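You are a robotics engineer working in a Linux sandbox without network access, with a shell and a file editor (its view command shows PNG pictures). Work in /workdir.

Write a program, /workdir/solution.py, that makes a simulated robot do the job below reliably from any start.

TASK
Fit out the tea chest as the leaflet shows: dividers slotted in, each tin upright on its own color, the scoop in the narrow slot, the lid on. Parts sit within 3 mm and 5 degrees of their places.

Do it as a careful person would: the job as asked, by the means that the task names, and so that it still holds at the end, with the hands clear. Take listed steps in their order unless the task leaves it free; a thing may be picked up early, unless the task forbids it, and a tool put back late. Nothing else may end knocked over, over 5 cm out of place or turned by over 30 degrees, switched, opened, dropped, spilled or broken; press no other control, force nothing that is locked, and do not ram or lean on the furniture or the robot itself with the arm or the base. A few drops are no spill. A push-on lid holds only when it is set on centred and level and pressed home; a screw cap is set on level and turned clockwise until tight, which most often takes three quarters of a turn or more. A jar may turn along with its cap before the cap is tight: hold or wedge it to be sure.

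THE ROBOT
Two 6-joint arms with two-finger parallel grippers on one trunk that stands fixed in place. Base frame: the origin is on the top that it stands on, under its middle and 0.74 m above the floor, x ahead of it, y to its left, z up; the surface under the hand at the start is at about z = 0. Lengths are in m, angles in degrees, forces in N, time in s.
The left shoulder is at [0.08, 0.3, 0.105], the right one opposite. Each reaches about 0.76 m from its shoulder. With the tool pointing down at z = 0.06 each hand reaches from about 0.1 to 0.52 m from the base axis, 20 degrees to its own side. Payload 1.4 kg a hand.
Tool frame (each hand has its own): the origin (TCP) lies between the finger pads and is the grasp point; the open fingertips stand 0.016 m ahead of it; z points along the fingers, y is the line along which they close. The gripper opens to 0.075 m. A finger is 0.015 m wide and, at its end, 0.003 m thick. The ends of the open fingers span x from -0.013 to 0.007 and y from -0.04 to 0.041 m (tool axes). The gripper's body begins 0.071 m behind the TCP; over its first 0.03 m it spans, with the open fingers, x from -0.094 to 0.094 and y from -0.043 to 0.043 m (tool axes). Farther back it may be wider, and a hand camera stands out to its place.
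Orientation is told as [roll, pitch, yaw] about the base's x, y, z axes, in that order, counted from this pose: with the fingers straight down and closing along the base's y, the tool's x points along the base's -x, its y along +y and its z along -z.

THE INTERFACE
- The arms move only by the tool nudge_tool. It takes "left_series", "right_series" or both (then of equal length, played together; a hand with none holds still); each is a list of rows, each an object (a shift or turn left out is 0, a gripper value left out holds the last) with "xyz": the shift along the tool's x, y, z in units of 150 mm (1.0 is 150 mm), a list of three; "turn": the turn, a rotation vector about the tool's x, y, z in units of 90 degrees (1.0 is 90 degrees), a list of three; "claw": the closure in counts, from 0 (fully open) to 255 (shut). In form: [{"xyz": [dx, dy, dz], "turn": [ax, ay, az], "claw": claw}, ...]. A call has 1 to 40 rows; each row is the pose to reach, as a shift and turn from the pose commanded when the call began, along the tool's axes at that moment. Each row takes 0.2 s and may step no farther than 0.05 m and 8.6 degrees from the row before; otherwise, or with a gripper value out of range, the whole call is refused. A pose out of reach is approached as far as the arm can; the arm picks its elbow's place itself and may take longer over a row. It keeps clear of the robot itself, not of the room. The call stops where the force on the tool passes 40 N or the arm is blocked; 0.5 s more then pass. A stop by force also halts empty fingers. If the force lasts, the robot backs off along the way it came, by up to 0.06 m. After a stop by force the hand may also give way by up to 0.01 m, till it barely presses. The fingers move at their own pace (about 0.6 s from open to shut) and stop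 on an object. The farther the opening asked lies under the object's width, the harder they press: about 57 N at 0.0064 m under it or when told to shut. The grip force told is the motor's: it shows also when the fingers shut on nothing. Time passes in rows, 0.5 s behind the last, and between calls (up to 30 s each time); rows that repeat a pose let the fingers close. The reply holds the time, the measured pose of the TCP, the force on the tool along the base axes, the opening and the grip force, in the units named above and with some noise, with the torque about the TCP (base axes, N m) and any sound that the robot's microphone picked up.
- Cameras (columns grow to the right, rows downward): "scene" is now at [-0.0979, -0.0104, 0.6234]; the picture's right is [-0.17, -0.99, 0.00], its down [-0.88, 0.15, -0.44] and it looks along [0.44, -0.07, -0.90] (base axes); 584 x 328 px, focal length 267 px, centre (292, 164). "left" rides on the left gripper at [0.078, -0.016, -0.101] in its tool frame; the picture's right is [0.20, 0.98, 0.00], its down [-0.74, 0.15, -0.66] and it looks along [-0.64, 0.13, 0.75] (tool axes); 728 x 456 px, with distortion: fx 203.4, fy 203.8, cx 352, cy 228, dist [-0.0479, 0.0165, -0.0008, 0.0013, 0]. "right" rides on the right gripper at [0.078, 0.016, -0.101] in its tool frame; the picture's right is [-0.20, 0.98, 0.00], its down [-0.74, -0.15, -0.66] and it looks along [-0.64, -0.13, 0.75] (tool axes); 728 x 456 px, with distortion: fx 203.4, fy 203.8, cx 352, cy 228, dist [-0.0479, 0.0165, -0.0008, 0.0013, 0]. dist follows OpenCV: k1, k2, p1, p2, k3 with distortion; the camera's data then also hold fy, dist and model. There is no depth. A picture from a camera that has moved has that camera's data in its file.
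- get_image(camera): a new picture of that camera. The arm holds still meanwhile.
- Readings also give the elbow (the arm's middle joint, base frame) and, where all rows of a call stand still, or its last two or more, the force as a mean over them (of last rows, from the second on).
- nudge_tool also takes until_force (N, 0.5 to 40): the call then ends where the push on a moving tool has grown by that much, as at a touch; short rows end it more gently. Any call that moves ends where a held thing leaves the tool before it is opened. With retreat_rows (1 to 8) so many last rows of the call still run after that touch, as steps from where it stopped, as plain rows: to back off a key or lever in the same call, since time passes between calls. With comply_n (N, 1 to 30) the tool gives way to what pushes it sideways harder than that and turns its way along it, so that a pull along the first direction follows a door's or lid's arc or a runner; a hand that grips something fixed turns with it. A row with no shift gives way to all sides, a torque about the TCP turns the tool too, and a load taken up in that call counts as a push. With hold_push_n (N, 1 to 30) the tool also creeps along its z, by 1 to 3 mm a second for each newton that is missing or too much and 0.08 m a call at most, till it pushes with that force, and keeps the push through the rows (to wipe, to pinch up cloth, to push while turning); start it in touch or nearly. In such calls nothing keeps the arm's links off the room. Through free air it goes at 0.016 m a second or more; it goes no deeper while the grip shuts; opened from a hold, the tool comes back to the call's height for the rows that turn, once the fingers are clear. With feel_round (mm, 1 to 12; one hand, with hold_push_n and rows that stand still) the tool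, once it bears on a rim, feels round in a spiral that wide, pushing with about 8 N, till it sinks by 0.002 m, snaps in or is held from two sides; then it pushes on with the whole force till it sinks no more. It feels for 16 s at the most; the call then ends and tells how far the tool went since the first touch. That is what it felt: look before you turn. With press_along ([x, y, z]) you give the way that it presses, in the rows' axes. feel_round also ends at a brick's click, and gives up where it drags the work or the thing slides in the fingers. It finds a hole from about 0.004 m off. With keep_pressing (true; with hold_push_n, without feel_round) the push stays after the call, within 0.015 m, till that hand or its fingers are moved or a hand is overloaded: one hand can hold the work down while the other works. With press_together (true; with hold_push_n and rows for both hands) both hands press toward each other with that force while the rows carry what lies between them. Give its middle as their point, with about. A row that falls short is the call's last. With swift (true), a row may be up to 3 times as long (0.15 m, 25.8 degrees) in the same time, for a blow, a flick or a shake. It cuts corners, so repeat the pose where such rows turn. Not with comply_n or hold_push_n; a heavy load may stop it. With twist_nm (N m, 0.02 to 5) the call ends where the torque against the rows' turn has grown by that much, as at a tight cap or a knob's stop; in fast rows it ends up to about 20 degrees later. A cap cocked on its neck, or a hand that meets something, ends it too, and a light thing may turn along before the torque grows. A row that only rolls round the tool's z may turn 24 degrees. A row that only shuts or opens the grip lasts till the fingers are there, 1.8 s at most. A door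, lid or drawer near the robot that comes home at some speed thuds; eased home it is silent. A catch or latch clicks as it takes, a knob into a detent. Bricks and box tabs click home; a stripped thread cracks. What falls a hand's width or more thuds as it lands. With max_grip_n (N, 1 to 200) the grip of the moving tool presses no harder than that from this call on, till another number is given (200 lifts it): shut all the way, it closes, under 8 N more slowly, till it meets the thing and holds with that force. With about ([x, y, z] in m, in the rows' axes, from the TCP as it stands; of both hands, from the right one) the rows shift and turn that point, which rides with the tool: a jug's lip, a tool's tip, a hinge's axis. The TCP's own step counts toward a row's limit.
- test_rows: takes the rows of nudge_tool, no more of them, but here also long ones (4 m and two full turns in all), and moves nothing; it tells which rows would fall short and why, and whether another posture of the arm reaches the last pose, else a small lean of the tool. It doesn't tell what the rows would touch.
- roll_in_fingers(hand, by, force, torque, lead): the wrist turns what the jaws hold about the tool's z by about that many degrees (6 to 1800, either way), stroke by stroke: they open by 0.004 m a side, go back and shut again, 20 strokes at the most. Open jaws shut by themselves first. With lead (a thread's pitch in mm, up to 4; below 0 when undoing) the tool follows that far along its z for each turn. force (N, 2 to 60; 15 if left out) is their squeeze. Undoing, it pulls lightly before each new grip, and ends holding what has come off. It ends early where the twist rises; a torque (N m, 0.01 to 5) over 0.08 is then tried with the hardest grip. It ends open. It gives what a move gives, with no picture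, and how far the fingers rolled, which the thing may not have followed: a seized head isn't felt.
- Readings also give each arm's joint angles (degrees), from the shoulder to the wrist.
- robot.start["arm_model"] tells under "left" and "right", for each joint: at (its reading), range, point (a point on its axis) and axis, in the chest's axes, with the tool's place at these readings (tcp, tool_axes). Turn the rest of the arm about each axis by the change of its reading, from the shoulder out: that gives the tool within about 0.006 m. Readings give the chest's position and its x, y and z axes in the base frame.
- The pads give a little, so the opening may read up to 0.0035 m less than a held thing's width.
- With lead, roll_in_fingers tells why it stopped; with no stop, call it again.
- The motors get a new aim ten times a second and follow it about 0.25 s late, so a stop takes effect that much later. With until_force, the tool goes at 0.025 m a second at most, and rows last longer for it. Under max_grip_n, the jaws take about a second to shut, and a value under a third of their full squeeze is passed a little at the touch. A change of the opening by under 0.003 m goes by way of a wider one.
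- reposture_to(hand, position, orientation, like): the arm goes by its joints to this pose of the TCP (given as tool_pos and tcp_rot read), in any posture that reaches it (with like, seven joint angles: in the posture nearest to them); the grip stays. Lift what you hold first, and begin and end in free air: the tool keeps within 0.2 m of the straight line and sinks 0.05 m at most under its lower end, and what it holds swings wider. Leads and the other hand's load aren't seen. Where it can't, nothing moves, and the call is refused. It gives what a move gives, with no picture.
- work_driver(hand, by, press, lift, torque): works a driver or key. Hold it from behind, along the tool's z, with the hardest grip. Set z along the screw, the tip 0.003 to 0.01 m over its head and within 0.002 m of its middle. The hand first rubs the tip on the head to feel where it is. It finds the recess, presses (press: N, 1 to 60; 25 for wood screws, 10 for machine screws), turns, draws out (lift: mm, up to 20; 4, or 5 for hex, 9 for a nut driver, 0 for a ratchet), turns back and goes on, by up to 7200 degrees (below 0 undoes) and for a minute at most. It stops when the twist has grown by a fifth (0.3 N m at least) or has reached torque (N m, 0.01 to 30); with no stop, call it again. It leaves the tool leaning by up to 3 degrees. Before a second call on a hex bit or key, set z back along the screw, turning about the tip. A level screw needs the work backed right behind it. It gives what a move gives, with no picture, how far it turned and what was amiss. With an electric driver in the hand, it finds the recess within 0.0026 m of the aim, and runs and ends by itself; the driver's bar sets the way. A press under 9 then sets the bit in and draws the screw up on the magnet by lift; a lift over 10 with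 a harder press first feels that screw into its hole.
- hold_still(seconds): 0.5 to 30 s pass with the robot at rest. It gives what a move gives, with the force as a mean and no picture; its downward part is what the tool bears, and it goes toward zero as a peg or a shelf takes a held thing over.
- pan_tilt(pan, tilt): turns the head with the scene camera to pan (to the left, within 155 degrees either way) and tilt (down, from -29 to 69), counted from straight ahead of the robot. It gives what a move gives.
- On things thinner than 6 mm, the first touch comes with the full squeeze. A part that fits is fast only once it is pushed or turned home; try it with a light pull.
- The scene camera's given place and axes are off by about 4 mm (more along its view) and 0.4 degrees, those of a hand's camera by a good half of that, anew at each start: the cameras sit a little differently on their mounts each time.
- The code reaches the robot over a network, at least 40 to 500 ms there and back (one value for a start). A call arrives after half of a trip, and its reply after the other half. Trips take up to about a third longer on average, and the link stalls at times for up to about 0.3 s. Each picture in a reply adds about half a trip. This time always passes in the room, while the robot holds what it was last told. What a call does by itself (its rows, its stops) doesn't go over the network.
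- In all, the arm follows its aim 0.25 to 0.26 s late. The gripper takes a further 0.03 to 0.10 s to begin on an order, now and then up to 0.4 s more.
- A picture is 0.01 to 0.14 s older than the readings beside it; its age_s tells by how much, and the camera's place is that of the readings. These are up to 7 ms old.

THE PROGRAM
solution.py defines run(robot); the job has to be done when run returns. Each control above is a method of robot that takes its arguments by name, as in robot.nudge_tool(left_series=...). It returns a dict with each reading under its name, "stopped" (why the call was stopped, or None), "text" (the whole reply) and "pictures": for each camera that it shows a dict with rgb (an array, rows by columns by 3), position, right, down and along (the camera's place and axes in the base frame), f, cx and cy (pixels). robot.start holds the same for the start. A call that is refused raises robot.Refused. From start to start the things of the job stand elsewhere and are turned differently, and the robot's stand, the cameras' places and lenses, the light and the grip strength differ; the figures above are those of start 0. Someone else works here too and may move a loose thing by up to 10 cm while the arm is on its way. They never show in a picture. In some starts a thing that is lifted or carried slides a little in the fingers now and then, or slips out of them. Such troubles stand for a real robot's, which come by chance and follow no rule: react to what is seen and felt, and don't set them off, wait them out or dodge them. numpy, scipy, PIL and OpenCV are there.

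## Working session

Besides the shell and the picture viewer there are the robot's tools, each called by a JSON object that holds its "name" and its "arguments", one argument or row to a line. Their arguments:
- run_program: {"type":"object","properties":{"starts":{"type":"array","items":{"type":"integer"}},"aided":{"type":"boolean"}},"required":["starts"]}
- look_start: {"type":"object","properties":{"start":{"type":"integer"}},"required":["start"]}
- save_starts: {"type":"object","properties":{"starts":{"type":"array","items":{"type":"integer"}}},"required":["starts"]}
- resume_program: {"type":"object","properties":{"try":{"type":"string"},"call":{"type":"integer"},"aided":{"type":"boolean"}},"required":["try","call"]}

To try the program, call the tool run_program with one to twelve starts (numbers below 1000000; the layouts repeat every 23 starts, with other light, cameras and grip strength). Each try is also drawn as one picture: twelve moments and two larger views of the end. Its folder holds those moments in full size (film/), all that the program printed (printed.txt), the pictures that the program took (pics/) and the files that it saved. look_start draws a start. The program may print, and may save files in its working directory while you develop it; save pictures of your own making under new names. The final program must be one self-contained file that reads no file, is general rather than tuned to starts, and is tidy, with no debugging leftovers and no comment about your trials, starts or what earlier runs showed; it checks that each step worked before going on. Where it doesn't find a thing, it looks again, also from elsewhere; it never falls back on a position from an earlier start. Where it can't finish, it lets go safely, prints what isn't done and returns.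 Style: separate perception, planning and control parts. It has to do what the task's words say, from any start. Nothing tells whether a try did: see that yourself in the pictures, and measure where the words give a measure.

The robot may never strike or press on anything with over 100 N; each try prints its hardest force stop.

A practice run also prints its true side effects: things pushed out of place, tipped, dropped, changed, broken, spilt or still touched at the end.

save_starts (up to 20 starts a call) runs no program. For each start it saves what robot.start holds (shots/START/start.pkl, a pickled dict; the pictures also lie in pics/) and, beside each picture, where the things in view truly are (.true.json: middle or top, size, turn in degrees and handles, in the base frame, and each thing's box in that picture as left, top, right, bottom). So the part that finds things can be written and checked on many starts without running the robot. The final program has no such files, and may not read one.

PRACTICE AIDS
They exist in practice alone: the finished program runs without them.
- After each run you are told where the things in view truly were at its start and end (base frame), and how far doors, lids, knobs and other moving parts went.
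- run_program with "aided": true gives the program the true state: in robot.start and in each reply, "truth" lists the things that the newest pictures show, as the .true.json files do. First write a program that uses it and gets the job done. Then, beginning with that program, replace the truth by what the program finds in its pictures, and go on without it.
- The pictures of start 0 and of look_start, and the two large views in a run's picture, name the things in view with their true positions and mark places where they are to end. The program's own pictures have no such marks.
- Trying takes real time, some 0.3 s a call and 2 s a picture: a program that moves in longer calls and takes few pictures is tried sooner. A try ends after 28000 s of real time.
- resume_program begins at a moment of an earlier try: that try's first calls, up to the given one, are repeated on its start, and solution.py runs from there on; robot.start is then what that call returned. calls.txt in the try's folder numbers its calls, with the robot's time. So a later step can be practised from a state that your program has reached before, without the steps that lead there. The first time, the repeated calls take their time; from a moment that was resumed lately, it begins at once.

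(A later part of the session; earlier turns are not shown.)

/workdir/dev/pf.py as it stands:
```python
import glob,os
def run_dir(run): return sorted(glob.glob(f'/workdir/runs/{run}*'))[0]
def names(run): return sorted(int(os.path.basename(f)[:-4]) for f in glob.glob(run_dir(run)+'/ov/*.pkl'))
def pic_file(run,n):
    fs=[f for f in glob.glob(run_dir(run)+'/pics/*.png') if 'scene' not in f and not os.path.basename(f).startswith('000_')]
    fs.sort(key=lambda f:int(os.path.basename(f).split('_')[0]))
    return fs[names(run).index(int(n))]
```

```bash
cd /workdir; for s in 1 2 3 4; do echo ---- $s; grep "==\|SETBACK\|Stopped\|plan \|PLACED\|find\|Trace\|Error\|withdraw\|real time" runs/026_start$s/trace.txt | grep -v "held vs" | cut -c1-150 | uniq -c | head -70; done
```

```text
---- 1
      1   find 006 {'che': 1.19, 'lid': 1.16, 'div': 0.8, 'blu': 0.98, 'gre': 0.97, 'red': 0.98, 'bla': 1.05, 'pur': 0.94, 'yel': 1.0, 'sco': 0.89}
      1   find 013 {'div': 0.8, 'sco': 0.89}
      1   find 015 {'div': 0.8}
      1   find 017 {'div': 0.8}
      1   find 019 {'div': 0.8}
      1   find 023 {}
      1 == long divider
      1   plan long divider 1  0.04
      1   plan long divider 1  0.03
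      1   PLACED [-0.78  0.18 -0.02] [ 0.14  0.   -0.01]
      1 == first short divider
      1   plan first short divider 1  1.15
      1   plan first short divider 1  0.64
      1   PLACED [-0.36 -0.21  0.04] [-0.28 -0.   -0.01]
      1 == second short divider
      1   plan second short divider 1  1.11
      1   plan second short divider 1  0.78
      1   PLACED [-0.41  0.19  0.04] [-0.1  -0.    0.12]
      1 == blue tin
      1   plan blue tin 1  0.89
      1   plan blue tin 1  1.11
      1   PLACED [ 1.34  0.26 -0.03] [-0.01  0.03  0.  ]
      1 == green tin
      1   plan green tin 1  1.42
      1   plan green tin 1  1.37
      1   SETBACK the chest isn't where it was
      1   find 168 {'che': np.float64(0.65)}
      1   find 175 {'che': np.float64(0.65)}
      1   find 177 {'che': np.float64(0.65)}
      1   find 179 {'che': np.float64(0.65)}
      1   find 181 {'che': np.float64(0.65)}
      1   find 185 {'che': np.float64(0.65)}
      1   find 187 {'che': np.float64(0.65)}
      1   find 189 {'che': np.float64(0.65)}
      1   find 191 {'che': np.float64(0.65)}
      1   find 195 {'che': np.float64(0.65)}
      1   find 197 {'che': np.float64(0.66)}
      1   find 199 {'che': np.float64(0.66)}
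      1   find 201 {'che': np.float64(0.66)}
      1   find 205 {'che': np.float64(0.66)}
      1   find 207 {}
      1   plan green tin 1  2.09
      1   SETBACK the chest isn't where it was
      1   find 217 {'che': np.float64(0.44)}
      1   find 224 {'che': np.float64(0.53)}
      1   find 226 {'che': np.float64(0.53)}
      1   find 228 {'che': np.float64(0.53)}
      1   find 230 {'che': np.float64(0.53)}
      3   SETBACK the left arm was stopped: out of reach
      1   find 239 {'che': np.float64(0.43)}
      1   find 246 {'che': np.float64(0.52)}
      1   find 248 {'che': np.float64(0.52)}
      1   find 250 {'che': np.float64(0.52)}
      1   find 252 {'che': np.float64(0.52)}
      1   find 256 {'che': np.float64(0.52)}
      1   find 258 {'che': np.float64(0.52)}
      1   find 260 {'che': np.float64(0.52)}
      1   find 262 {'che': np.float64(0.52)}
      1   find 266 {'che': np.float64(0.52)}
      1   find 268 {'che': np.float64(0.52)}
      1   find 270 {'che': np.float64(0.52)}
      1   find 272 {'che': np.float64(0.52)}
      1   find 276 {'che': np.float64(0.52)}
      1   find 278 {'che': np.float64(0.52)}
      1   find 280 {'che': np.float64(0.52)}
      1   find 282 {'che': np.float64(0.52)}
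      1   plan green tin 1  1.58
      1   plan green tin 1  2.15
      1   SETBACK the chest isn't where it was
      1   find 297 {'che': np.float64(0.43)}
---- 2
      1   find 006 {'che': 1.09, 'lid': 1.16, 'div': 1.18, 'blu': 0.99, 'gre': 0.94, 'red': 0.9, 'bla': 0.99, 'pur': 0.92, 'yel': 0.96, 'sco': 1.05}
      1 == long divider
      1   plan long divider -1  0.07
      1   plan long divider -1  0.0
      1   SETBACK the long divider can't be seen in the fingers
      1   plan long divider -1  0.0
      1   SETBACK the long divider can't be seen in the fingers
      1   plan long divider -1  0.0
      1   SETBACK the long divider can't be seen in the fingers
      1   plan long divider -1  0.0
      1   SETBACK the long divider can't be seen in the fingers
      1   plan long divider -1  0.0
      1   SETBACK the long divider can't be seen in the fingers
      1   plan long divider -1  0.0
      1   SETBACK the long divider can't be seen in the fingers
      1   plan long divider -1  0.0
      1   SETBACK the long divider can't be seen in the fingers
      1   plan long divider -1  0.0
      1   SETBACK the long divider can't be seen in the fingers
      1   plan long divider -1  0.0
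      1   SETBACK the long divider can't be seen in the fingers
      1   plan long divider -1  0.0
      1   SETBACK the long divider can't be seen in the fingers
      1   plan long divider -1  0.0
      1   SETBACK the long divider can't be seen in the fingers
      1   plan long divider -1  0.0
      1   SETBACK the long divider can't be seen in the fingers
      1   plan long divider -1  0.0
      1   SETBACK the long divider can't be seen in the fingers
      1   plan long divider -1  0.0
      1   SETBACK the long divider can't be seen in the fingers
      1   plan long divider -1  0.0
      1   SETBACK the long divider can't be seen in the fingers
      1 Stopped, as the long divider can't be seen in the fingers. Not in place: long divider, first short divider, second short divider, blue tin, green tin,
      1 real time 276
---- 3
      1   find 006 {'che': 1.12, 'lid': 1.15, 'div': 1.04, 'blu': 0.93, 'gre': 0.99, 'red': 1.01, 'bla': 0.83, 'pur': 0.93, 'yel': 0.96, 'sco': 0.95}
      1   find 013 {}
      1 == long divider
      1   plan long divider -1  0.27
      1   plan long divider -1  0.11
      1   PLACED [-0.75  0.22 -0.01] [ 0.12 -0.   -0.24]
      1 == first short divider
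      1   plan first short divider -1  1.21
      1   plan first short divider -1  0.12
      1   PLACED [ 0.45 -0.02  0.04] [-0.16  0.   -0.22]
      1 == second short divider
      1   plan second short divider -1  1.19
      1   plan second short divider -1  0.09
      1   PLACED [-0.32 -0.12  0.03] [-0.09 -0.    0.14]
      1 == blue tin
      1   plan blue tin -1  0.87
      1   plan blue tin -1  0.74
      1   PLACED [ 0.32 -0.24  0.01] [ 0.02 -0.02 -0.01]
      1 == green tin
      1   plan green tin -1  1.48
      1   plan green tin -1  1.09
      1   PLACED [-0.87 -0.72 -0.18] [-0.02  0.1  -0.01]
      1 == red tin
      1   plan red tin -1  1.05
      1   plan red tin -1  0.77
      1   PLACED [-0.57 -0.74 -0.1 ] [-0.07  0.03  0.01]
      1 == black tin
      1   plan black tin -1  0.79
      1   plan black tin -1  0.77
      1   PLACED [-1.28 -0.9  -0.18] [-0.12  0.09  0.01]
      1 == purple tin
      1   plan purple tin 1 relay 3.64
      1   plan purple tin 1 relay 3.57
      1   plan purple tin -1  1.07
      1   plan purple tin -1  0.93
      1   PLACED [-2.74 -1.04  0.11] [-0.02  0.06 -0.01]
      1   plan purple tin -1  1.64
      1   plan purple tin -1  0.84
      1   PLACED [-1.09 -2.71  0.15] [-0.06  0.06 -0.  ]
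      1   plan purple tin -1  1.63
      1   SETBACK the chest isn't where it was
      1   find 281 {'che': np.float64(0.79)}
      1   plan purple tin -1  1.75
      1   SETBACK the chest isn't where it was
      1   find 294 {'che': np.float64(0.58)}
      1   find 301 {'che': np.float64(0.58)}
      1   find 303 {'che': np.float64(0.58)}
      1   find 305 {'che': np.float64(0.58)}
      1   find 307 {'che': np.float64(0.58)}
      1   find 311 {'che': np.float64(0.58)}
      1   find 313 {'che': np.float64(0.58)}
      1   find 315 {'che': np.float64(0.58)}
      1   find 317 {'che': np.float64(0.58)}
      1   find 321 {}
      1   plan purple tin -1  1.75
      1   SETBACK the chest isn't where it was
      1   find 332 {'che': np.float64(0.45)}
      1   find 339 {'che': np.float64(0.47)}
      1   find 341 {'che': np.float64(0.47)}
      1   find 343 {'che': np.float64(0.47)}
      1   find 345 {'che': np.float64(0.47)}
      1   find 349 {'che': np.float64(0.48)}
      1   find 351 {'che': np.float64(0.48)}
      1   find 353 {'che': np.float64(0.48)}
      1   find 355 {'che': np.float64(0.48)}
      4   SETBACK the right arm was stopped: out of reach
      1   find 366 {'che': np.float64(0.44)}
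      1   find 373 {'che': np.float64(0.47)}
      1   find 375 {'che': np.float64(0.47)}
      1   find 377 {'che': np.float64(0.47)}
---- 4
      1   find 006 {'che': 1.08, 'lid': 1.18, 'div': 1.11, 'blu': 0.91, 'gre': 1.03, 'red': 1.03, 'bla': 1.06, 'pur': 0.91, 'yel': 1.01, 'sco': 0.87}
      1   find 013 {'sco': 0.87}
      1   find 015 {}
      1 == long divider
      1   plan long divider 1  0.56
      1   SETBACK the divider rest isn't where it was
      1   find 023 {'div': np.float64(0.91)}
      1   plan long divider 1  0.56
      1   plan long divider 1  0.05
      1   PLACED [-0.28 -0.47  0.  ] [-0.27 -0.    0.13]
      1 == first short divider
      1   plan first short divider 1  3.5
      1   SETBACK the divider rest isn't where it was
      1   find 068 {'div': np.float64(1.07)}
      2   plan first short divider 1  5.9
      1   SETBACK the divider rest isn't where it was
      1   find 083 {'div': np.float64(1.08)}
      1   plan first short divider 1  5.9
      1   plan first short divider 1  5.92
      1   SETBACK the divider rest isn't where it was
      1   find 098 {'div': np.float64(1.09)}
      1   plan first short divider 1  5.9
      1   plan first short divider 1  5.97
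      1   SETBACK the divider rest isn't where it was
      1   find 113 {'div': np.float64(1.08)}
      1   plan first short divider 1  5.9
      1   plan first short divider 1  5.99
      1   SETBACK the divider rest isn't where it was
      1   find 130 {'div': np.float64(1.08)}
      1   plan first short divider 1  5.9
      1   plan first short divider 1  5.95
      1   SETBACK the divider rest isn't where it was
      1   find 147 {'div': np.float64(1.08)}
      1   plan first short divider 1  5.9
      1   plan first short divider 1  5.98
      1   SETBACK the divider rest isn't where it was
      1   find 164 {'div': np.float64(1.09)}
      1   plan first short divider 1  5.9
      1   plan first short divider 1  6.0
      1   SETBACK the divider rest isn't where it was
      1   find 181 {'div': np.float64(1.09)}
      1   plan first short divider 1  5.9
      1 Stopped, as the first short divider doesn't sit in its place. Not in place: first short divider, second short divider, blue tin, green tin, red tin, b
      1 real time 541
```

```bash
cd /workdir; sed -n '/== blue tin/,/find 168/p' runs/026_start1/trace.txt | cut -c1-150 | head -70; cat dev/ov.py
```

```text
== blue tin
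  plan blue tin 1  0.89
    [113] blue tin r0 sup 0.13 n 14 d [-3.2 -2.7  3. ] [0.6 0.7 0. ]
    [113] blue tin r0.04 sup 0.72 n 77 d [  6.5 -12.   -0.9] [-0.2 -0.  -0.1]
      free vs standing [ 0.3 -0.4 -0.8] [-0.2 -0.   0.1]
    [115] blue tin r0 sup 0.71 n 76 d [ 0.4  0.4 -0.9] [-0.1  0.2  0. ]
      free vs standing [ 0.1 -0.3 -0.8] [-0.1  0.2 -0.1]
    [118] blue tin r0 sup 0.76 n 62 d [ 1.  -1.  -1.6] [ 0.2 -0.  -0.1]
      free vs standing [ 0.7 -0.3 -1.4] [ 0.2  0.  -0.3]
  width 0.0456 held vs plan [-1.1  0.1 -0.5] [-0.2  0.1 -0.4] [26. 23. 92. 65.  0. -3.]
  plan blue tin 1  1.11
  seat [-26.  22.  91.  66.   0. -43.]
    [121] held 0.68 | 0.73 n 58 [0.1 0.  0.1] [-0.   0.3 -0. ] | 0.67 n 54 [-0.3  0.   0.9] [-0.   0.5 -0. ]
    [121] chest r0 sup 0.65 n 473 d [0.9 1.  0.5] [ 0.5 -0.3 -0. ]
    [123] held 0.61 | 0.61 n 48 [ 0.1  0.  -0. ] [-0.   0.3 -0. ] | 0.72 n 58 [-0.1  0.   0.6] [-0.   0.7 -0. ]
    [123] chest r0 sup 0.61 n 452 d [ 0.6  0.1 -0.1] [ 0.3 -0.3  0.1]
    [125] held 0.68 | 0.72 n 56 [0.1 0.  0.1] [-0.   0.2 -0. ] | 0.72 n 58 [-0.1  0.   0.5] [-0.   0.5 -0. ]
    [125] chest r0 sup 0.63 n 487 d [0.1 0.4 0.1] [ 0.2 -0.2 -0.1]
   line [-0.01  0.31 -0.87] [ 0.28 -0.    0.1 ] top -0.8 chest [391.5 193. ] -162.4
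    [127] held 0.70 | 0.65 n 52 [ 0.2 -0.   0.1] [-0.  1.  0.] | 0.65 n 52 [ 0.3 -0.  -0. ] [0. 1. 0.]
    [127] chest r0 sup 0.61 n 532 d [0.5 0.4 0.1] [ 0.  -0.1 -0. ]
   sink 30 [0.29 0.39 0.23] [-0.17  0.15  0.05] top 0.3 chest [391.3 192.6] -162.4
    [129] held 0.58 | 0.68 n 45 [ 0.5  0.  -0. ] [ 0.   1.7 -0. ] | 0.66 n 42 [ 0.9 -0.  -0.8] [-0.   1.8  0. ]
     MOVED 0.08
    [129] chest r0 sup 0.64 n 440 d [-0.2 -0.2 -0.6] [-0.2 -0.1  0. ]
   sink 3 [-1.15  1.19  0.75] [ 0.98  1.43 -0.09] top 1.5 chest [391.6 192.7] -162.4
    [131] held 0.61 | 0.66 n 45 [ 0.1  0.  -0.2] [ 0.  -0.2 -0. ] | 0.65 n 43 [ 0.5 -0.  -0.9] [ 0.  -0.1 -0. ]
    [131] chest r0 sup 0.63 n 443 d [-0.2  0.2 -0.1] [-0.1 -0.1  0. ]
   centre [-1.01 -0.87  0.27] [ 0.93  1.41 -0.11] top 1.0 chest [391.8 192.7] -162.4
    [133] held 0.63 | 0.64 n 42 [ 0.1  0.  -0.1] [ 0.  -0.1 -0. ] | 0.64 n 41 [ 0.4 -0.  -0.8] [ 0. -0. -0.]
    [133] chest r0 sup 0.64 n 427 d [ 0.1 -0.2  0.2] [-0.  0.  0.]
   centre [-1.03  0.99 -0.58] [ 1.17  1.43 -0.13] top 0.2 chest [391.7 192.8] -162.4
    [135] held 0.61 | 0.65 n 44 [ 0.1  0.  -0.1] [ 0.  -0.1 -0. ] | 0.64 n 42 [ 0.4 -0.  -0.8] [-0.  -0.1  0. ]
    [135] chest r0 sup 0.63 n 446 d [-0.  -0.1 -0.2] [-0.1 -0.1 -0. ]
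   centre [ 0.3  -0.31  0.26] [ 0.94  1.42 -0.22] top 1.0 chest [391.8 192.8] -162.4
    [137] held 0.60 | 0.63 n 42 [ 0.1  0.  -0.1] [ 0.  -0.1 -0. ] | 0.59 n 38 [ 0.5 -0.  -0.9] [-0. -0.  0.]
    [137] chest r0 sup 0.64 n 432 d [ 0.1  0.  -0.2] [-0.1 -0.1  0. ]
   home [ 0.29  0.86 -0.46] [ 1.2   1.43 -0.23] top 0.3 chest [391.8 192.7] -162.4
    [140] chest r0 sup 0.62 n 720 d [ 0.8 -0.7 -0.3] [ 0.1 -0.1 -0. ]
    [140] blue tin within sup 0.67 n 62 [ 1.34  0.26 -0.03] [-0.  0.  0.]
  PLACED [ 1.34  0.26 -0.03] [-0.01  0.03  0.  ]
== green tin
  plan green tin 1  1.42
    [142] green tin r0 sup 0.82 n 92 d [ 2.9 -9.1  2. ] [ 0.8 -0.5  0.1]
      free vs standing [-0.5  1.3  1.6] [ 0.8 -0.4 -0.3]
    [144] green tin r0 sup 0.81 n 92 d [-0.1  0.8  1.7] [ 0.6 -0.6  0. ]
      free vs standing [-0.3  1.   1.5] [ 0.6 -0.6 -0.4]
    [147] green tin r0 sup 0.80 n 68 d [0.2 2.2 0.6] [ 0.4 -0.2 -0.2]
      free vs standing [-0.2  0.3  0.5] [ 0.4 -0.2 -0.1]
  width 0.0456 held vs plan [ 0.4  0.6 -0.7] [-0.3  0.1  0.1] [41. 36. 71. 61. -1. -5.]
  plan green tin 1  1.37
  seat [-24.  23.  90.  55.   1.   3.]
    [150] held 0.77 | 0.75 n 66 [ 0.1 -0.   0.1] [ 0.  -0.2 -0. ] | 0.78 n 69 [ 0.  -0.   0.2] [ 0.  -0.2 -0. ]
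    [150] chest r0 sup 0.78 n 887 d [-1.9  0.9  0.1] [ 0.3  0.  -0. ]
    [152] held 0.75 | 0.69 n 61 [ 0.1 -0.   0.1] [ 0.  -0.4 -0. ] | 0.70 n 61 [0.  0.  0.3] [-0.  -0.3  0. ]
    [152] chest r0 sup 0.75 n 811 d [0.2 0.1 0.1] [ 0.1 -0.1  0. ]
    [154] held 0.60 | 0.58 n 51 [ 0.1 -0.   0.1] [ 0.  -0.3 -0. ] | 0.57 n 50 [ 0.  -0.   0.2] [ 0.  -0.3 -0. ]
    [154] chest r0 sup 0.73 n 776 d [-0.1  0.4 -0. ] [ 0.1 -0.1  0. ]
   line [-0.11  0.53 -0.67] [0.05 0.02 0.01] top -0.6 chest [392.2 193.2] -162.3
    [156] held 0.55 | 0.55 n 49 [ 0.1 -0.   0.1] [ 0.  -0.1 -0. ] | 0.57 n 50 [ 0.  -0.   0.2] [ 0.  -0.2 -0. ]
    [156] chest r0 sup 0.72 n 752 d [ 0.3  0.1 -0. ] [-0.  -0.1 -0. ]
   sink 30 [ 1.42 -0.13  2.45] [-0.15 -0.28  0.01] top 2.6 chest [392.1 193.1] -162.3
    [158] held 0.63 | 0.62 n 33 [ 0.1  0.  -0.1] [-0.   0.2  0. ] | 0.65 n 34 [ 0.8 -0.  -1.1] [-0.   0.6  0. ]
    [158] chest r0 sup 0.72 n 656 d [-0.   0.  -0.5] [-0.1  0.   0. ]
   sink 3 [-0.26  0.51  0.65] [-0.18  0.19 -0.04] top 0.8 chest [392.1 193. ] -162.3
    [160] held 0.69 | 0.70 n 35 [ 0.1  0.  -0.1] [-0.   0.2  0. ] | 0.71 n 34 [ 0.7 -0.  -0.9] [-0.   0.6  0. ]
    [160] chest r0 sup 0.72 n 650 d [ 0.   0.1 -0.4] [-0.2  0.  -0. ]
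   home [-0.02  0.44 -0.83] [-0.23  0.14 -0.04] top -0.7 chest [392.2 192.7] -162.3
    [163] chest r0 sup 0.73 n 792 d [ 0.4 -0.1  0.5] [ 0.2 -0.  -0.1]
    [163] green tin within sup 0.38 n 29 [-0.42  0.66 -0.09] [ 0.  0. -0.]
import sys,glob,cv2,numpy as np
d=sys.argv[1]; names=sys.argv[2].split(','); cols=int(sys.argv[3]) if len(sys.argv)>3 else 2; sc=float(sys.argv[4]) if len(sys.argv)>4 else .6
crop=[int(x) for x in sys.argv[5].split(',')] if len(sys.argv)>5 else None
ims=[]
for n in names:
    im=cv2.imread(glob.glob(f'/workdir/runs/{d}*/ov/{int(n):03d}.jpg')[0])
    if crop: im=im[crop[1]:crop[3],crop[0]:crop[2]].copy(); cv2.putText(im,n,(4,20),0,.7,(0,255,255),2)
    ims.append(cv2.resize(im,None,fx=sc,fy=sc,interpolation=cv2.INTER_AREA))
while len(ims)%cols: ims.append(ims[0]*0)
cv2.imwrite('/workdir/view/a.png',np.vstack([np.hstack(ims[i:i+cols]) for i in range(0,len(ims),cols)]))
```

```bash
cd /workdir; python dev/ov.py 026_start1 163,140 1 0.8
```

```text
(no output)
```

View /workdir/view/a.png

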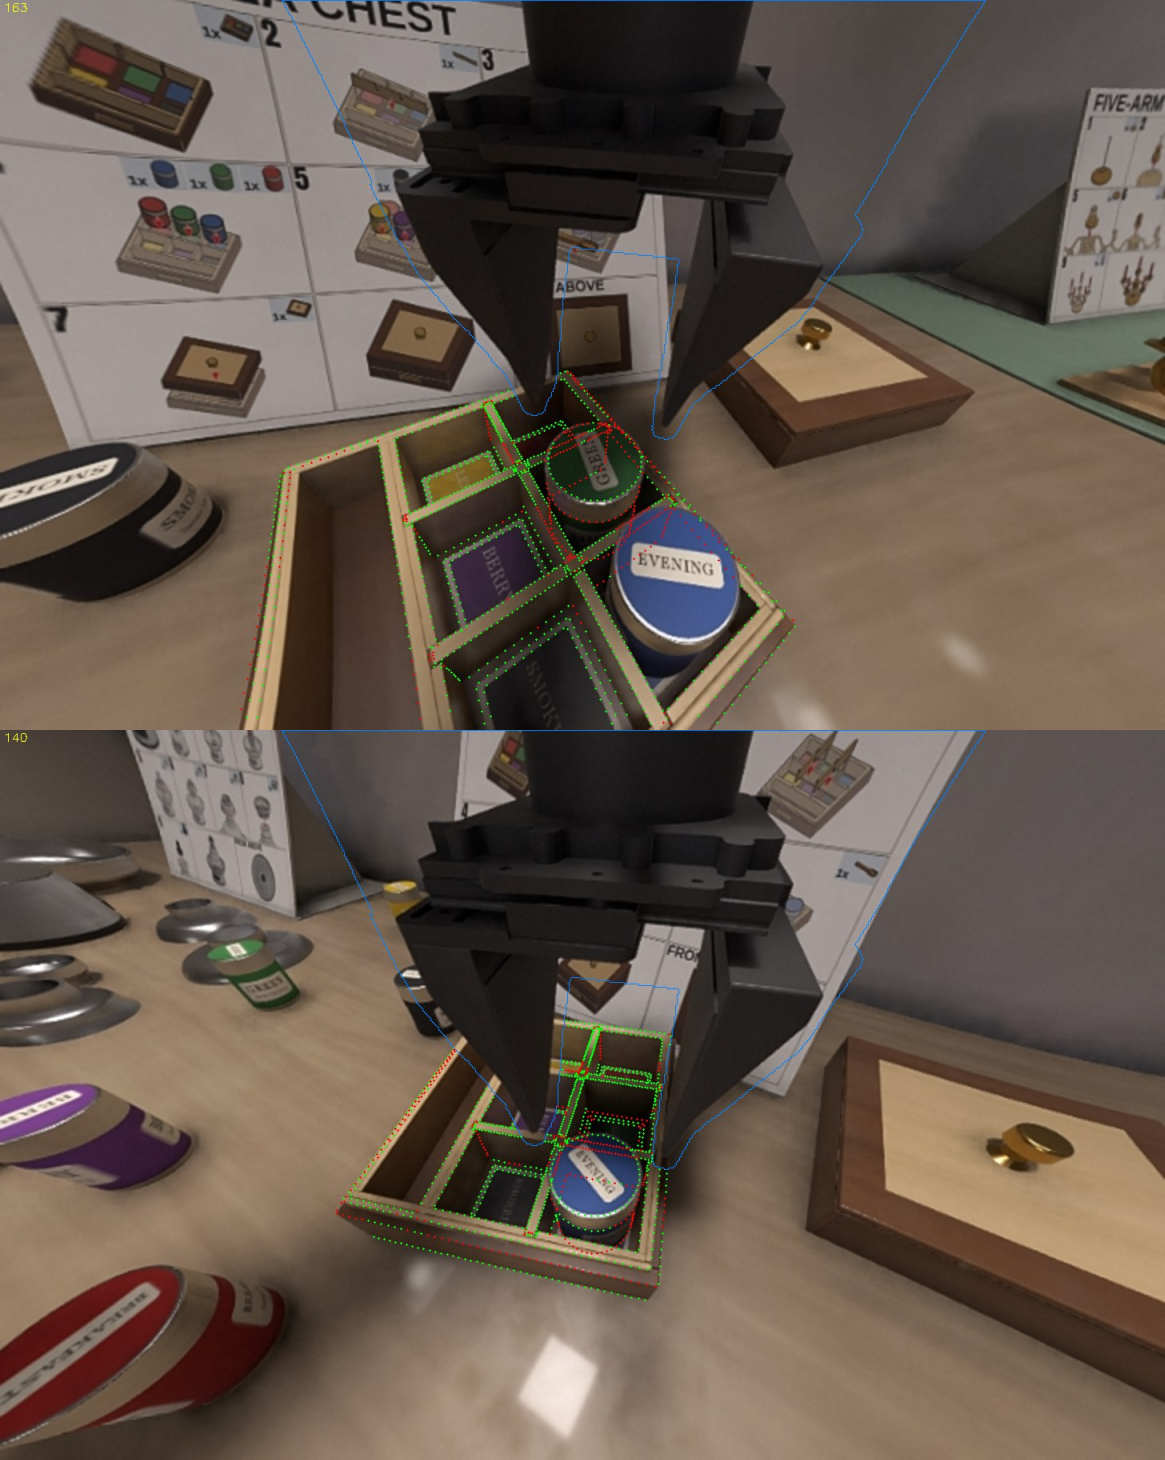

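```bash
cd /workdir; sed -n '/== long/,$p' runs/026_start2/trace.txt | cut -c1-170 | head -24; ls runs/026_start2/ov | head -20 | tr '\n' ' '
```

```text
== long divider
  plan long divider -1  0.07
    [012] divider rest r0 sup 0.47 n 369 d [-1.3  4.3  1.4] [0.3 0.6 0.6]
    [012] divider rest r0.04 sup 0.75 n 464 d [-8.8  4.2  1.4] [0.3 0.5 0.6]
    [012] long divider within sup 0.65 n 171 [ 0.   -0.01  0.02] [ 0.  0. -0.]
    [014] divider rest r0 sup 0.61 n 402 d [-0.6 -0.3 -0.2] [-0.   0.1  0. ]
    [014] long divider within sup 0.50 n 151 [ 0.14 -0.03  0.  ] [ 0.1  0.  -0.1]
    [017] divider rest r0 sup 0.65 n 314 d [ 1.  -0.6  0.2] [-0.  -0.3 -0.1]
    [017] long divider within sup 0.82 n 78 [ 0.01 -0.15  0.03] [ 0.   0.  -0.1]
  width 0.0043 held vs plan [-1.7 -0.2 -0.1] [ 0.2 -0.3  0.1] [-56.   3. 121.  55.  -0.  48.]
  plan long divider -1  0.0
  seat [  9.   6. 118.  56.  -0.   5.]
    [020] held 0.14 | 0.23 n 17 [-0.1  0.   0. ] [-0.  -1.1  0. ] | 0.23 n 17 [-1.6 -0.   0.1] [ 0.  -3.9 -0. ]
     MOVED 0.08
  SETBACK the long divider can't be seen in the fingers
  plan long divider -1  0.0
  seat [  9.   8. 117.  57.  -0.   5.]
    [023] held 0.23 | 0.24 n 18 [-0.1  0.   0.1] [-0.  -0.2  0. ] | 0.23 n 17 [-1.3 -0.   1.9] [ 0.  -0.6 -0. ]
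  SETBACK the long divider can't be seen in the fingers
  plan long divider -1  0.0
  seat [  9.   8. 117.  57.  -0.   5.]
    [026] held 0.20 | 0.30 n 22 [-0.2  0.   0. ] [-0.  -0.9  0. ] | 0.29 n 21 [-0.1  0.   0.5] [-0. -0.  0.]
     MOVED 0.08
    [026] chest r0 sup 0.35 n 361 d [ 1.9  2.  -2.9] [0.4 0.2 0.6]
012.jpg 012.pkl 014.jpg 014.pkl 017.jpg 017.pkl 020.jpg 020.pkl 023.jpg 023.pkl 026.jpg 026.pkl 028.jpg 028.pkl 030.jpg 030.pkl 033.jpg 033.pkl 035.jpg 035.pkl 
```

```bash
cd /workdir; python dev/ov.py 026_start2 17,20 1 0.8
```

```text
(no output)
```

View /workdir/view/a.png

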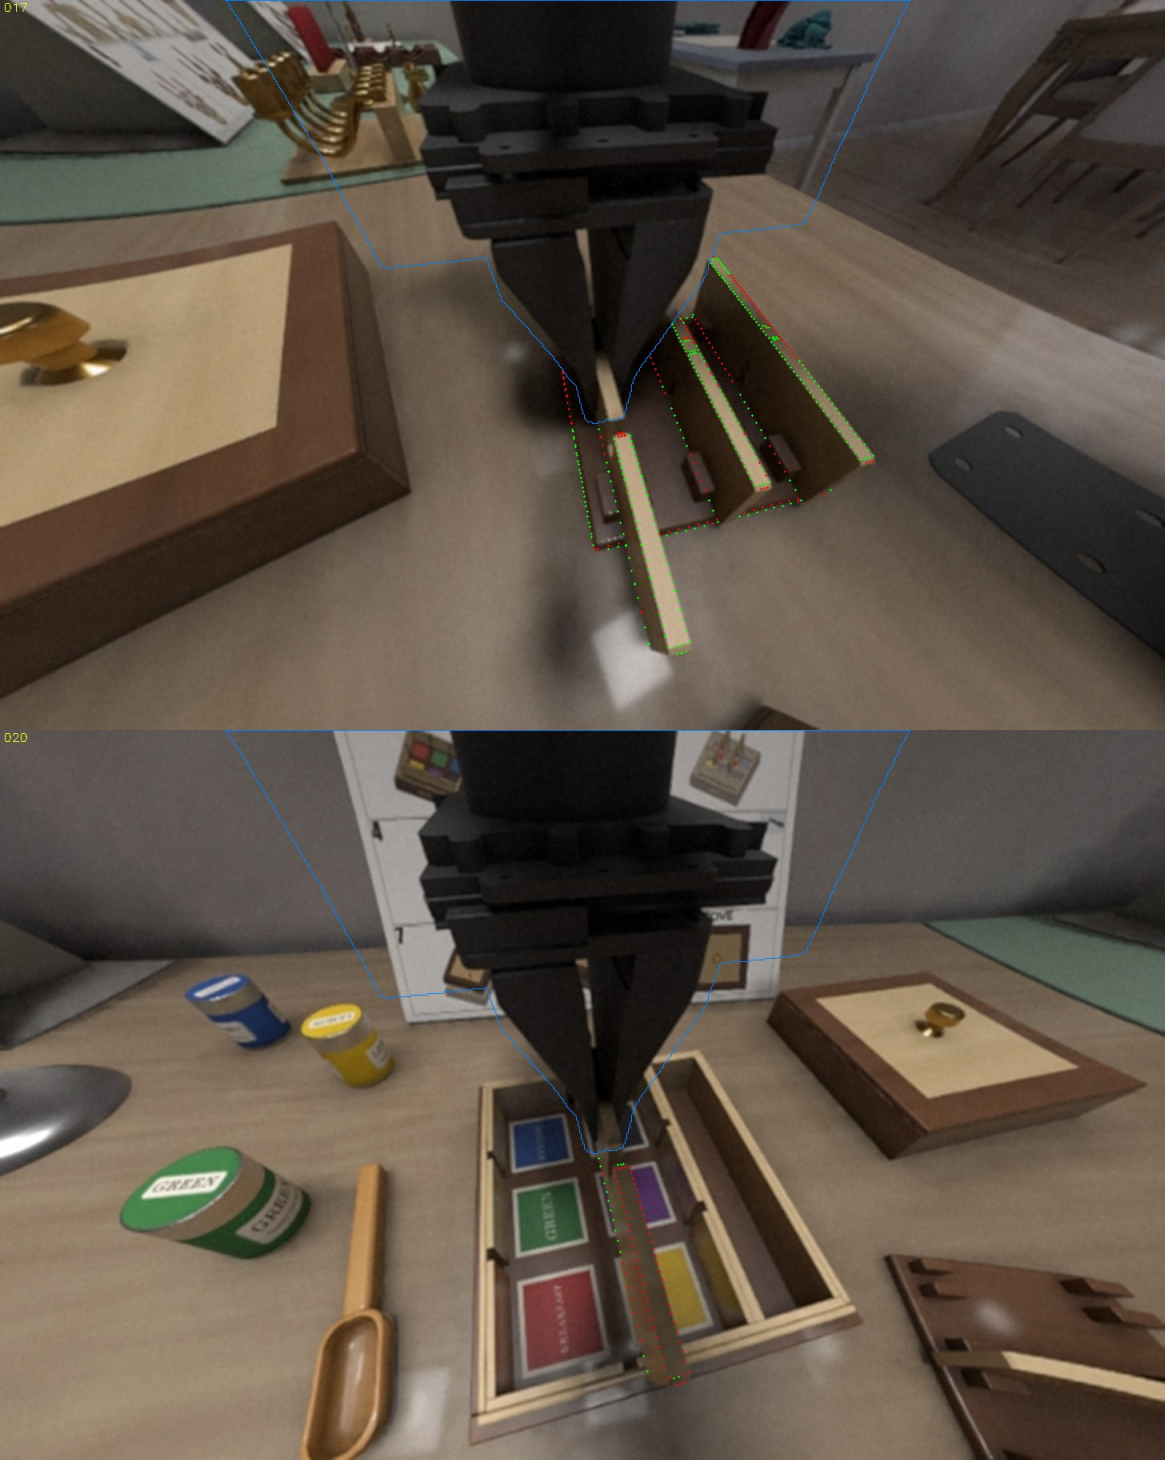

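```bash
cd /workdir; cat dev/zoom.py; python dev/zoom.py 026_start2 20,26 2 4 330,230,470,430
```

```text
import sys,glob,cv2,numpy as np
from pf import *
d=sys.argv[1]; names=sys.argv[2].split(','); cols=int(sys.argv[3]); sc=float(sys.argv[4]); crop=[int(x) for x in sys.argv[5].split(',')] if len(sys.argv)>5 else None
ims=[]
for n in names:
    f=pic_file(d,n); im=cv2.imread(f)
    if 'scene' not in f: im=im[::-1,::-1]
    if crop: im=im[crop[1]:crop[3],crop[0]:crop[2]]
    im=cv2.resize(im,None,fx=sc,fy=sc,interpolation=cv2.INTER_CUBIC); cv2.putText(im,n,(4,20),0,.7,(0,255,255),2); ims.append(im)
while len(ims)%cols: ims.append(ims[0]*0)
cv2.imwrite('/workdir/view/a.png',np.vstack([np.hstack(ims[i:i+cols]) for i in range(0,len(ims),cols)]))
```

View /workdir/view/a.png

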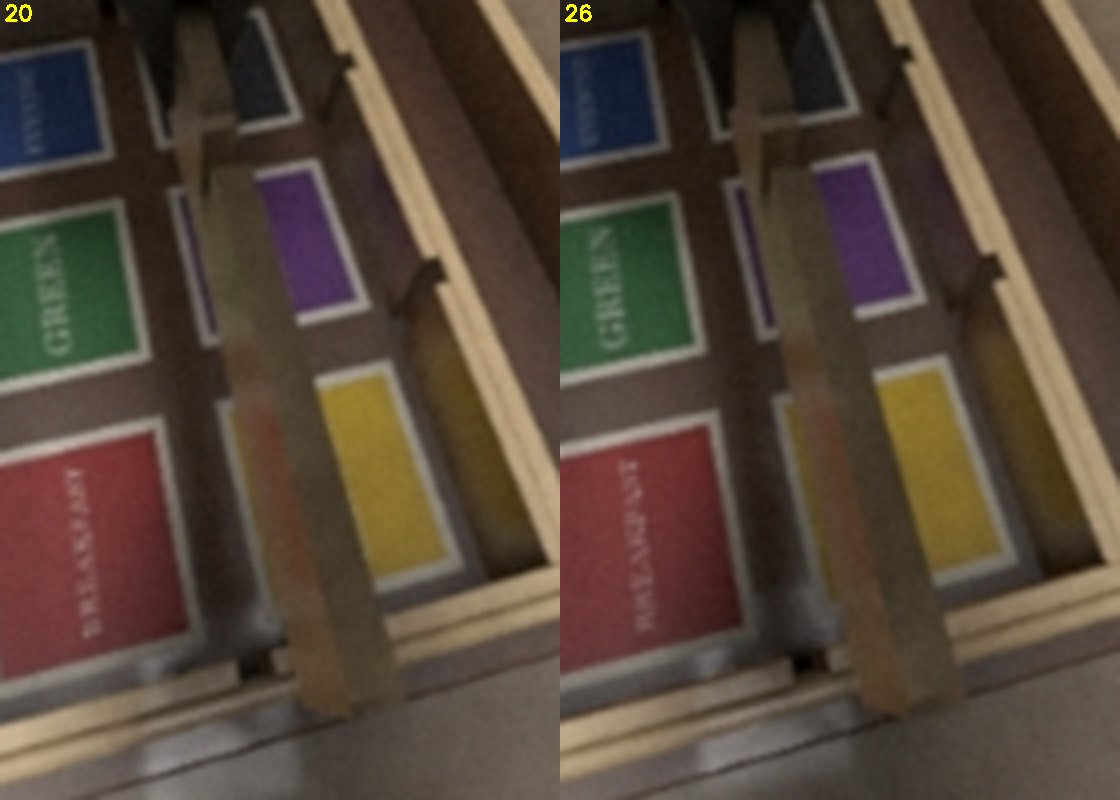

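```bash
cd /workdir; sed -n '/== purple/,/find 281/p' runs/026_start3/trace.txt | cut -c1-140 | grep -v "free vs" | sed -n '14,200p' | grep -v "chest r0 sup 0.[67]" | head -60
```

```text
  width 0.0454 held vs plan [-0.9 -0.4  0. ] [-0.3  0.2 -0.9] [49. 29. 83. 68.  0. 78.]
  plan purple tin -1  0.93
  seat [ 23.  -3. 121.  62.   0.  53.]
    [228] held 0.73 | 0.78 n 63 [-0.1 -0.   0.1] [-0.   0.4 -0. ] | 0.81 n 66 [-0.6 -0.   1.1] [-0.   0.6 -0. ]
    [230] held 0.70 | 0.74 n 60 [-0.1 -0.   0.1] [-0.   0.6  0. ] | 0.74 n 61 [-0.4 -0.   0.9] [-0.   0.8  0. ]
    [232] held 0.69 | 0.71 n 58 [ 0.  -0.  -0.2] [-0.   0.5  0. ] | 0.63 n 50 [ 0.5 -0.  -0.9] [-0.   0.7  0. ]
   line [ 0.44 -0.6  -0.45] [-0.01 -0.07  0.36] top -0.4 chest [ 243.9 -183.2] 106.7
    [234] held 0.53 | 0.60 n 49 [ 0.  -0.  -0.2] [-0.   0.9  0. ] | 0.50 n 41 [ 0.9 -0.  -1.6] [-0.  1.  0.]
    [234] chest r0.01 sup 0.60 n 459 d [-0.2 -0.2 -0.3] [-0.1  0.1 -0.1]
   sink 30 [0.19 0.12 0.05] [ 0.21 -0.06  0.2 ] top 0.1 chest [ 243.9 -183.2] 106.6
    [236] held 0.42 | 0.42 n 24 [-0.  -0.  -0.1] [-0.   0.9  0. ] | 0.65 n 32 [ 2.1  0.  -2.7] [-0.   2.8 -0. ]
     MOVED 0.15
   sink 3 [4.46 2.94 2.68] [ 1.32 -2.55  0.04] top 3.9 chest [ 244.  -182.8] 106.6
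    [238] held 0.48 | 0.51 n 36 [-0.  0.  0.] [ 0. -0.  0.] | 0.51 n 36 [-0.1  0.   0.1] [ 0.  -0.1  0. ]
    [238] chest r0 sup 0.58 n 382 d [-1.2 -0.7 -0. ] [-0.2  0.1 -0.2]
    [238] chest r0.01 sup 0.58 n 382 d [-1.2 -0.7 -0. ] [-0.2  0.1 -0.2]
   centre [ 1.03 -0.33  1.37] [ 1.26 -2.44  0.11] top 2.5 chest [ 244.3 -183.6] 106.5
    [240] held 0.60 | 0.62 n 36 [-0.  0. -0.] [-0.  -0.2  0. ] | 0.64 n 37 [-0.  0. -0.] [-0.  -0.2  0. ]
    [240] chest r0 sup 0.59 n 345 d [ 0.7  0.9 -0.6] [0.1 0.1 0.1]
    [240] chest r0.01 sup 0.59 n 346 d [ 0.7  0.9 -0.6] [0.1 0.1 0.1]
   home [0.16 1.35 2.23] [ 1.36 -2.67 -0.06] top 3.5 chest [ 243.6 -182.9] 106.6
    [243] chest r0 sup 0.56 n 538 d [-0.7  0.1  0.6] [-0.1 -0.2  0. ]
    [243] chest r0.04 sup 0.56 n 538 d [-0.7  0.1  0.6] [-0.1 -0.2  0. ]
    [243] chest r0.13 sup 0.56 n 538 d [-0.7  0.1  0.6] [-0.1 -0.2  0. ]
    [243] purple tin within sup 0.54 n 53 [-2.74 -1.04  0.11] [-0.   0.1 -0. ]
  PLACED [-2.74 -1.04  0.11] [-0.02  0.06 -0.01]
  plan purple tin -1  1.64
    [245] purple tin within sup 0.51 n 48 [-2.8  -1.34 -0.01] [ 0. -0.  0.]
    [247] purple tin within sup 0.47 n 45 [-2.7  -1.26 -0.03] [ 0. -0.  0.]
    [250] purple tin within sup 0.41 n 27 [-2.81 -1.55  0.  ] [ 0.1 -0.   0. ]
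  width 0.0456 held vs plan [-0.3 -0.3  0.2] [-0.2  0.  -0.1] [ 29.   1. 117.  62.   0.  13.]
  plan purple tin -1  0.84
  seat [ 23.  -3. 121.  62.   0.  52.]
    [253] held 0.59 | 0.61 n 50 [0.  0.  0.1] [-0.   0.4 -0. ] | 0.73 n 61 [-0.8 -0.   1.7] [ 0.   0.7 -0. ]
    [255] held 0.53 | 0.58 n 49 [0.1 0.  0.3] [-0.   1.3  0. ] | 0.70 n 59 [-0.8 -0.   1.7] [ 0.   0.5 -0. ]
    [257] held 0.54 | 0.53 n 44 [ 0.1 -0.  -0. ] [-0.   0.4 -0. ] | 0.52 n 43 [ 0.3 -0.  -0.2] [-0.   0.3 -0. ]
   line [-0.54  0.83 -0.91] [ 0.28 -0.07 -0.08] top -0.8 chest [ 243.7 -183.3] 106.6
    [259] held 0.56 | 0.55 n 46 [ 0.2 -0.  -0.1] [-0.   0.6 -0. ] | 0.50 n 42 [ 0.8  0.  -1. ] [ 0.   1.2 -0. ]
    [259] chest r0 sup 0.59 n 465 d [-0.2 -0.  -0.3] [-0.   0.  -0.2]
    [259] chest r0.01 sup 0.59 n 464 d [-0.2 -0.  -0.3] [-0.   0.  -0.2]
   sink 30 [0.37 0.08 0.08] [ 0.29 -0.16 -0.03] top 0.2 chest [ 243.7 -183.4] 106.5
    [261] held 0.40 | 0.44 n 26 [0.1 0.  0. ] [ 0.   1.1 -0. ] | 0.64 n 34 [ 1.8  0.  -1.9] [ 0.   2.7 -0. ]
     MOVED 0.15
    [261] chest r0.01 sup 0.60 n 346 d [ 0.7 -0.3 -0.1] [0.  0.2 0. ]
   sink 3 [0.82 4.18 1.4 ] [ 2.75 -0.76  0.01] top 2.5 chest [ 243.7 -182.5] 106.5
    [263] held 0.48 | 0.48 n 34 [ 0.  0. -0.] [ 0.  -0.1  0. ] | 0.49 n 34 [ 0.1  0.  -0.2] [0.  0.1 0. ]
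    [263] chest r0 sup 0.58 n 390 d [-1.6 -0.4  0.1] [-0.   0.1 -0.2]
    [263] chest r0.01 sup 0.58 n 390 d [-1.6 -0.4  0.1] [-0.   0.1 -0.2]
   centre [0.59 0.68 0.82] [ 2.56 -0.75  0.15] top 1.9 chest [ 244.1 -183.6] 106.4
    [265] held 0.56 | 0.55 n 35 [-0.  0. -0.] [ 0.  -0.1  0. ] | 0.56 n 35 [ 0.   0.  -0.2] [ 0.  -0.2  0. ]
    [265] chest r0 sup 0.59 n 372 d [ 0.3  0.4 -0.4] [0.1 0.2 0.1]
    [265] chest r0.01 sup 0.59 n 375 d [ 0.3  0.4 -0.4] [0.1 0.2 0.1]
   home [-0.39  0.73  1.85] [ 2.84 -0.89  0.2 ] top 3.0 chest [ 243.8 -183.1] 106.5
    [268] chest r0 sup 0.57 n 535 d [-0.3  0.7  0.1] [-0.1 -0.1  0. ]
    [268] chest r0.04 sup 0.57 n 535 d [-0.3  0.7  0.1] [-0.1 -0.1  0. ]
    [268] chest r0.13 sup 0.57 n 535 d [-0.3  0.7  0.1] [-0.1 -0.1  0. ]
    [268] purple tin within sup 0.54 n 52 [-1.09 -2.71  0.15] [-0.1  0.1 -0. ]
  PLACED [-1.09 -2.71  0.15] [-0.06  0.06 -0.  ]
  plan purple tin -1  1.63
    [270] purple tin within sup 0.48 n 46 [-0.91 -3.03 -0.03] [ 0. -0. -0.]
```

```bash
cd /workdir; sed -n '/== long/,$p' runs/026_start4/trace.txt | cut -c1-140 | grep "rest\|within\|SETB\|plan\|==" | head -40
```

```text
== long divider
  plan long divider 1  0.56
    [017] divider rest r0 sup 0.10 n 53 d [-1.2  0.6  3.1] [ 1.6 -1.6 -1.2]
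    [017] divider rest r0.04 sup 0.41 n 345 d [-29.8  11.5   5.8] [  0.6  -2.1 178.5]
    [017] divider rest r0.13 sup 0.41 n 345 d [-29.8  11.5   5.8] [  0.6  -2.1 178.5]
  SETBACK the divider rest isn't where it was
  plan long divider 1  0.56
    [030] divider rest r0 sup 0.12 n 72 d [-2.   1.3  4. ] [ 3.5 -1.7 -1.3]
    [030] divider rest r0.04 sup 0.60 n 447 d [-1.6 10.9  5. ] [ 1.4  0.4 -1.5]
    [030] divider rest r0.13 sup 0.60 n 447 d [-1.6 10.9  5. ] [ 1.4  0.4 -1.5]
    [030] long divider within sup 0.48 n 153 [-0.09  0.03 -0.01] [ 0.1  0.  -0. ]
    [032] divider rest r0 sup 0.51 n 372 d [ 0.  -0.4  1. ] [-0.3  0.1  0.1]
    [032] divider rest r0.04 sup 0.51 n 369 d [-0.  -0.4  1. ] [-0.3  0.1  0.1]
    [032] divider rest r0.13 sup 0.51 n 369 d [-0.  -0.4  1. ] [-0.3  0.1  0.1]
    [032] long divider within sup 0.49 n 133 [-0.18  0.23 -0.01] [0.3 0.  0. ]
    [035] divider rest r0 sup 0.53 n 274 d [0.3 0.5 0.5] [ 1.   0.1 -0. ]
    [035] divider rest r0.04 sup 0.54 n 277 d [0.3 0.5 0.5] [ 1.   0.2 -0. ]
    [035] divider rest r0.13 sup 0.54 n 277 d [0.3 0.5 0.5] [ 1.   0.2 -0. ]
    [035] long divider within sup 0.70 n 59 [ 0.09 -0.5   0.02] [-0.8  0.   0. ]
  width 0.0042 held vs plan [-0.5  0.4 -2. ] [-0.2  0.3  0.1] [-69.  50.  52.  66.  -1.  -7.]
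  plan long divider 1  0.05
    [055] long divider within sup 0.58 n 166 [-0.28 -0.47  0.  ] [-0.3 -0.   0.1]
== first short divider
  plan first short divider 1  3.5
    [057] divider rest r0 sup 0.44 n 245 d [1.1 2.2 1.7] [-0.6 -3.2 -1.7]
    [057] divider rest r0.04 sup 0.60 n 310 d [4.2 2.1 1.4] [-0.3 -0.3 -1.9]
    [057] divider rest r0.13 sup 0.60 n 310 d [4.2 2.1 1.4] [-0.3 -0.3 -1.9]
    [057] first short divider within sup 0.57 n 102 [ 0.33 -0.18  0.02] [-0.1  0.   0. ]
    [059] divider rest r0 sup 0.45 n 234 d [-0.4 -0.5  2.6] [-0.5 -0.8  0.1]
    [059] divider rest r0.04 sup 0.50 n 244 d [ 1.  -0.5  2.5] [-0.5 -0.4  0. ]
    [059] divider rest r0.13 sup 0.50 n 245 d [ 1.  -0.5  2.5] [-0.4 -0.4  0. ]
    [059] first short divider within sup 0.41 n 79 [ 0.01 -0.02  0.02] [ 0.1  0.  -0.1]
    [062] divider rest r0 sup 0.45 n 168 d [-1.2  0.6  2.4] [-0.9 -0.1  0.3]
    [062] divider rest r0.04 sup 0.45 n 169 d [-1.2  0.6  2.4] [-0.9 -0.1  0.3]
    [062] divider rest r0.13 sup 0.45 n 169 d [-1.2  0.6  2.4] [-0.9 -0.1  0.3]
  SETBACK the divider rest isn't where it was
  plan first short divider 1  5.9
    [075] divider rest r0 sup 0.09 n 44 d [ 4.5 -1.3  6.2] [-2.7 -0.9  0. ]
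    [075] divider rest r0.04 sup 0.50 n 269 d [-10.  -39.7   2.9] [ -0.5  -0.1 175.4]
    [075] divider rest r0.13 sup 0.50 n 269 d [-10.  -39.7   2.9] [ -0.4  -0.1 175.4]
```

```bash
cd /workdir; python dev/ov.py 026_start4 17,30,62,75 2 0.7 350,250,1150,850
```

```text
(no output)
```

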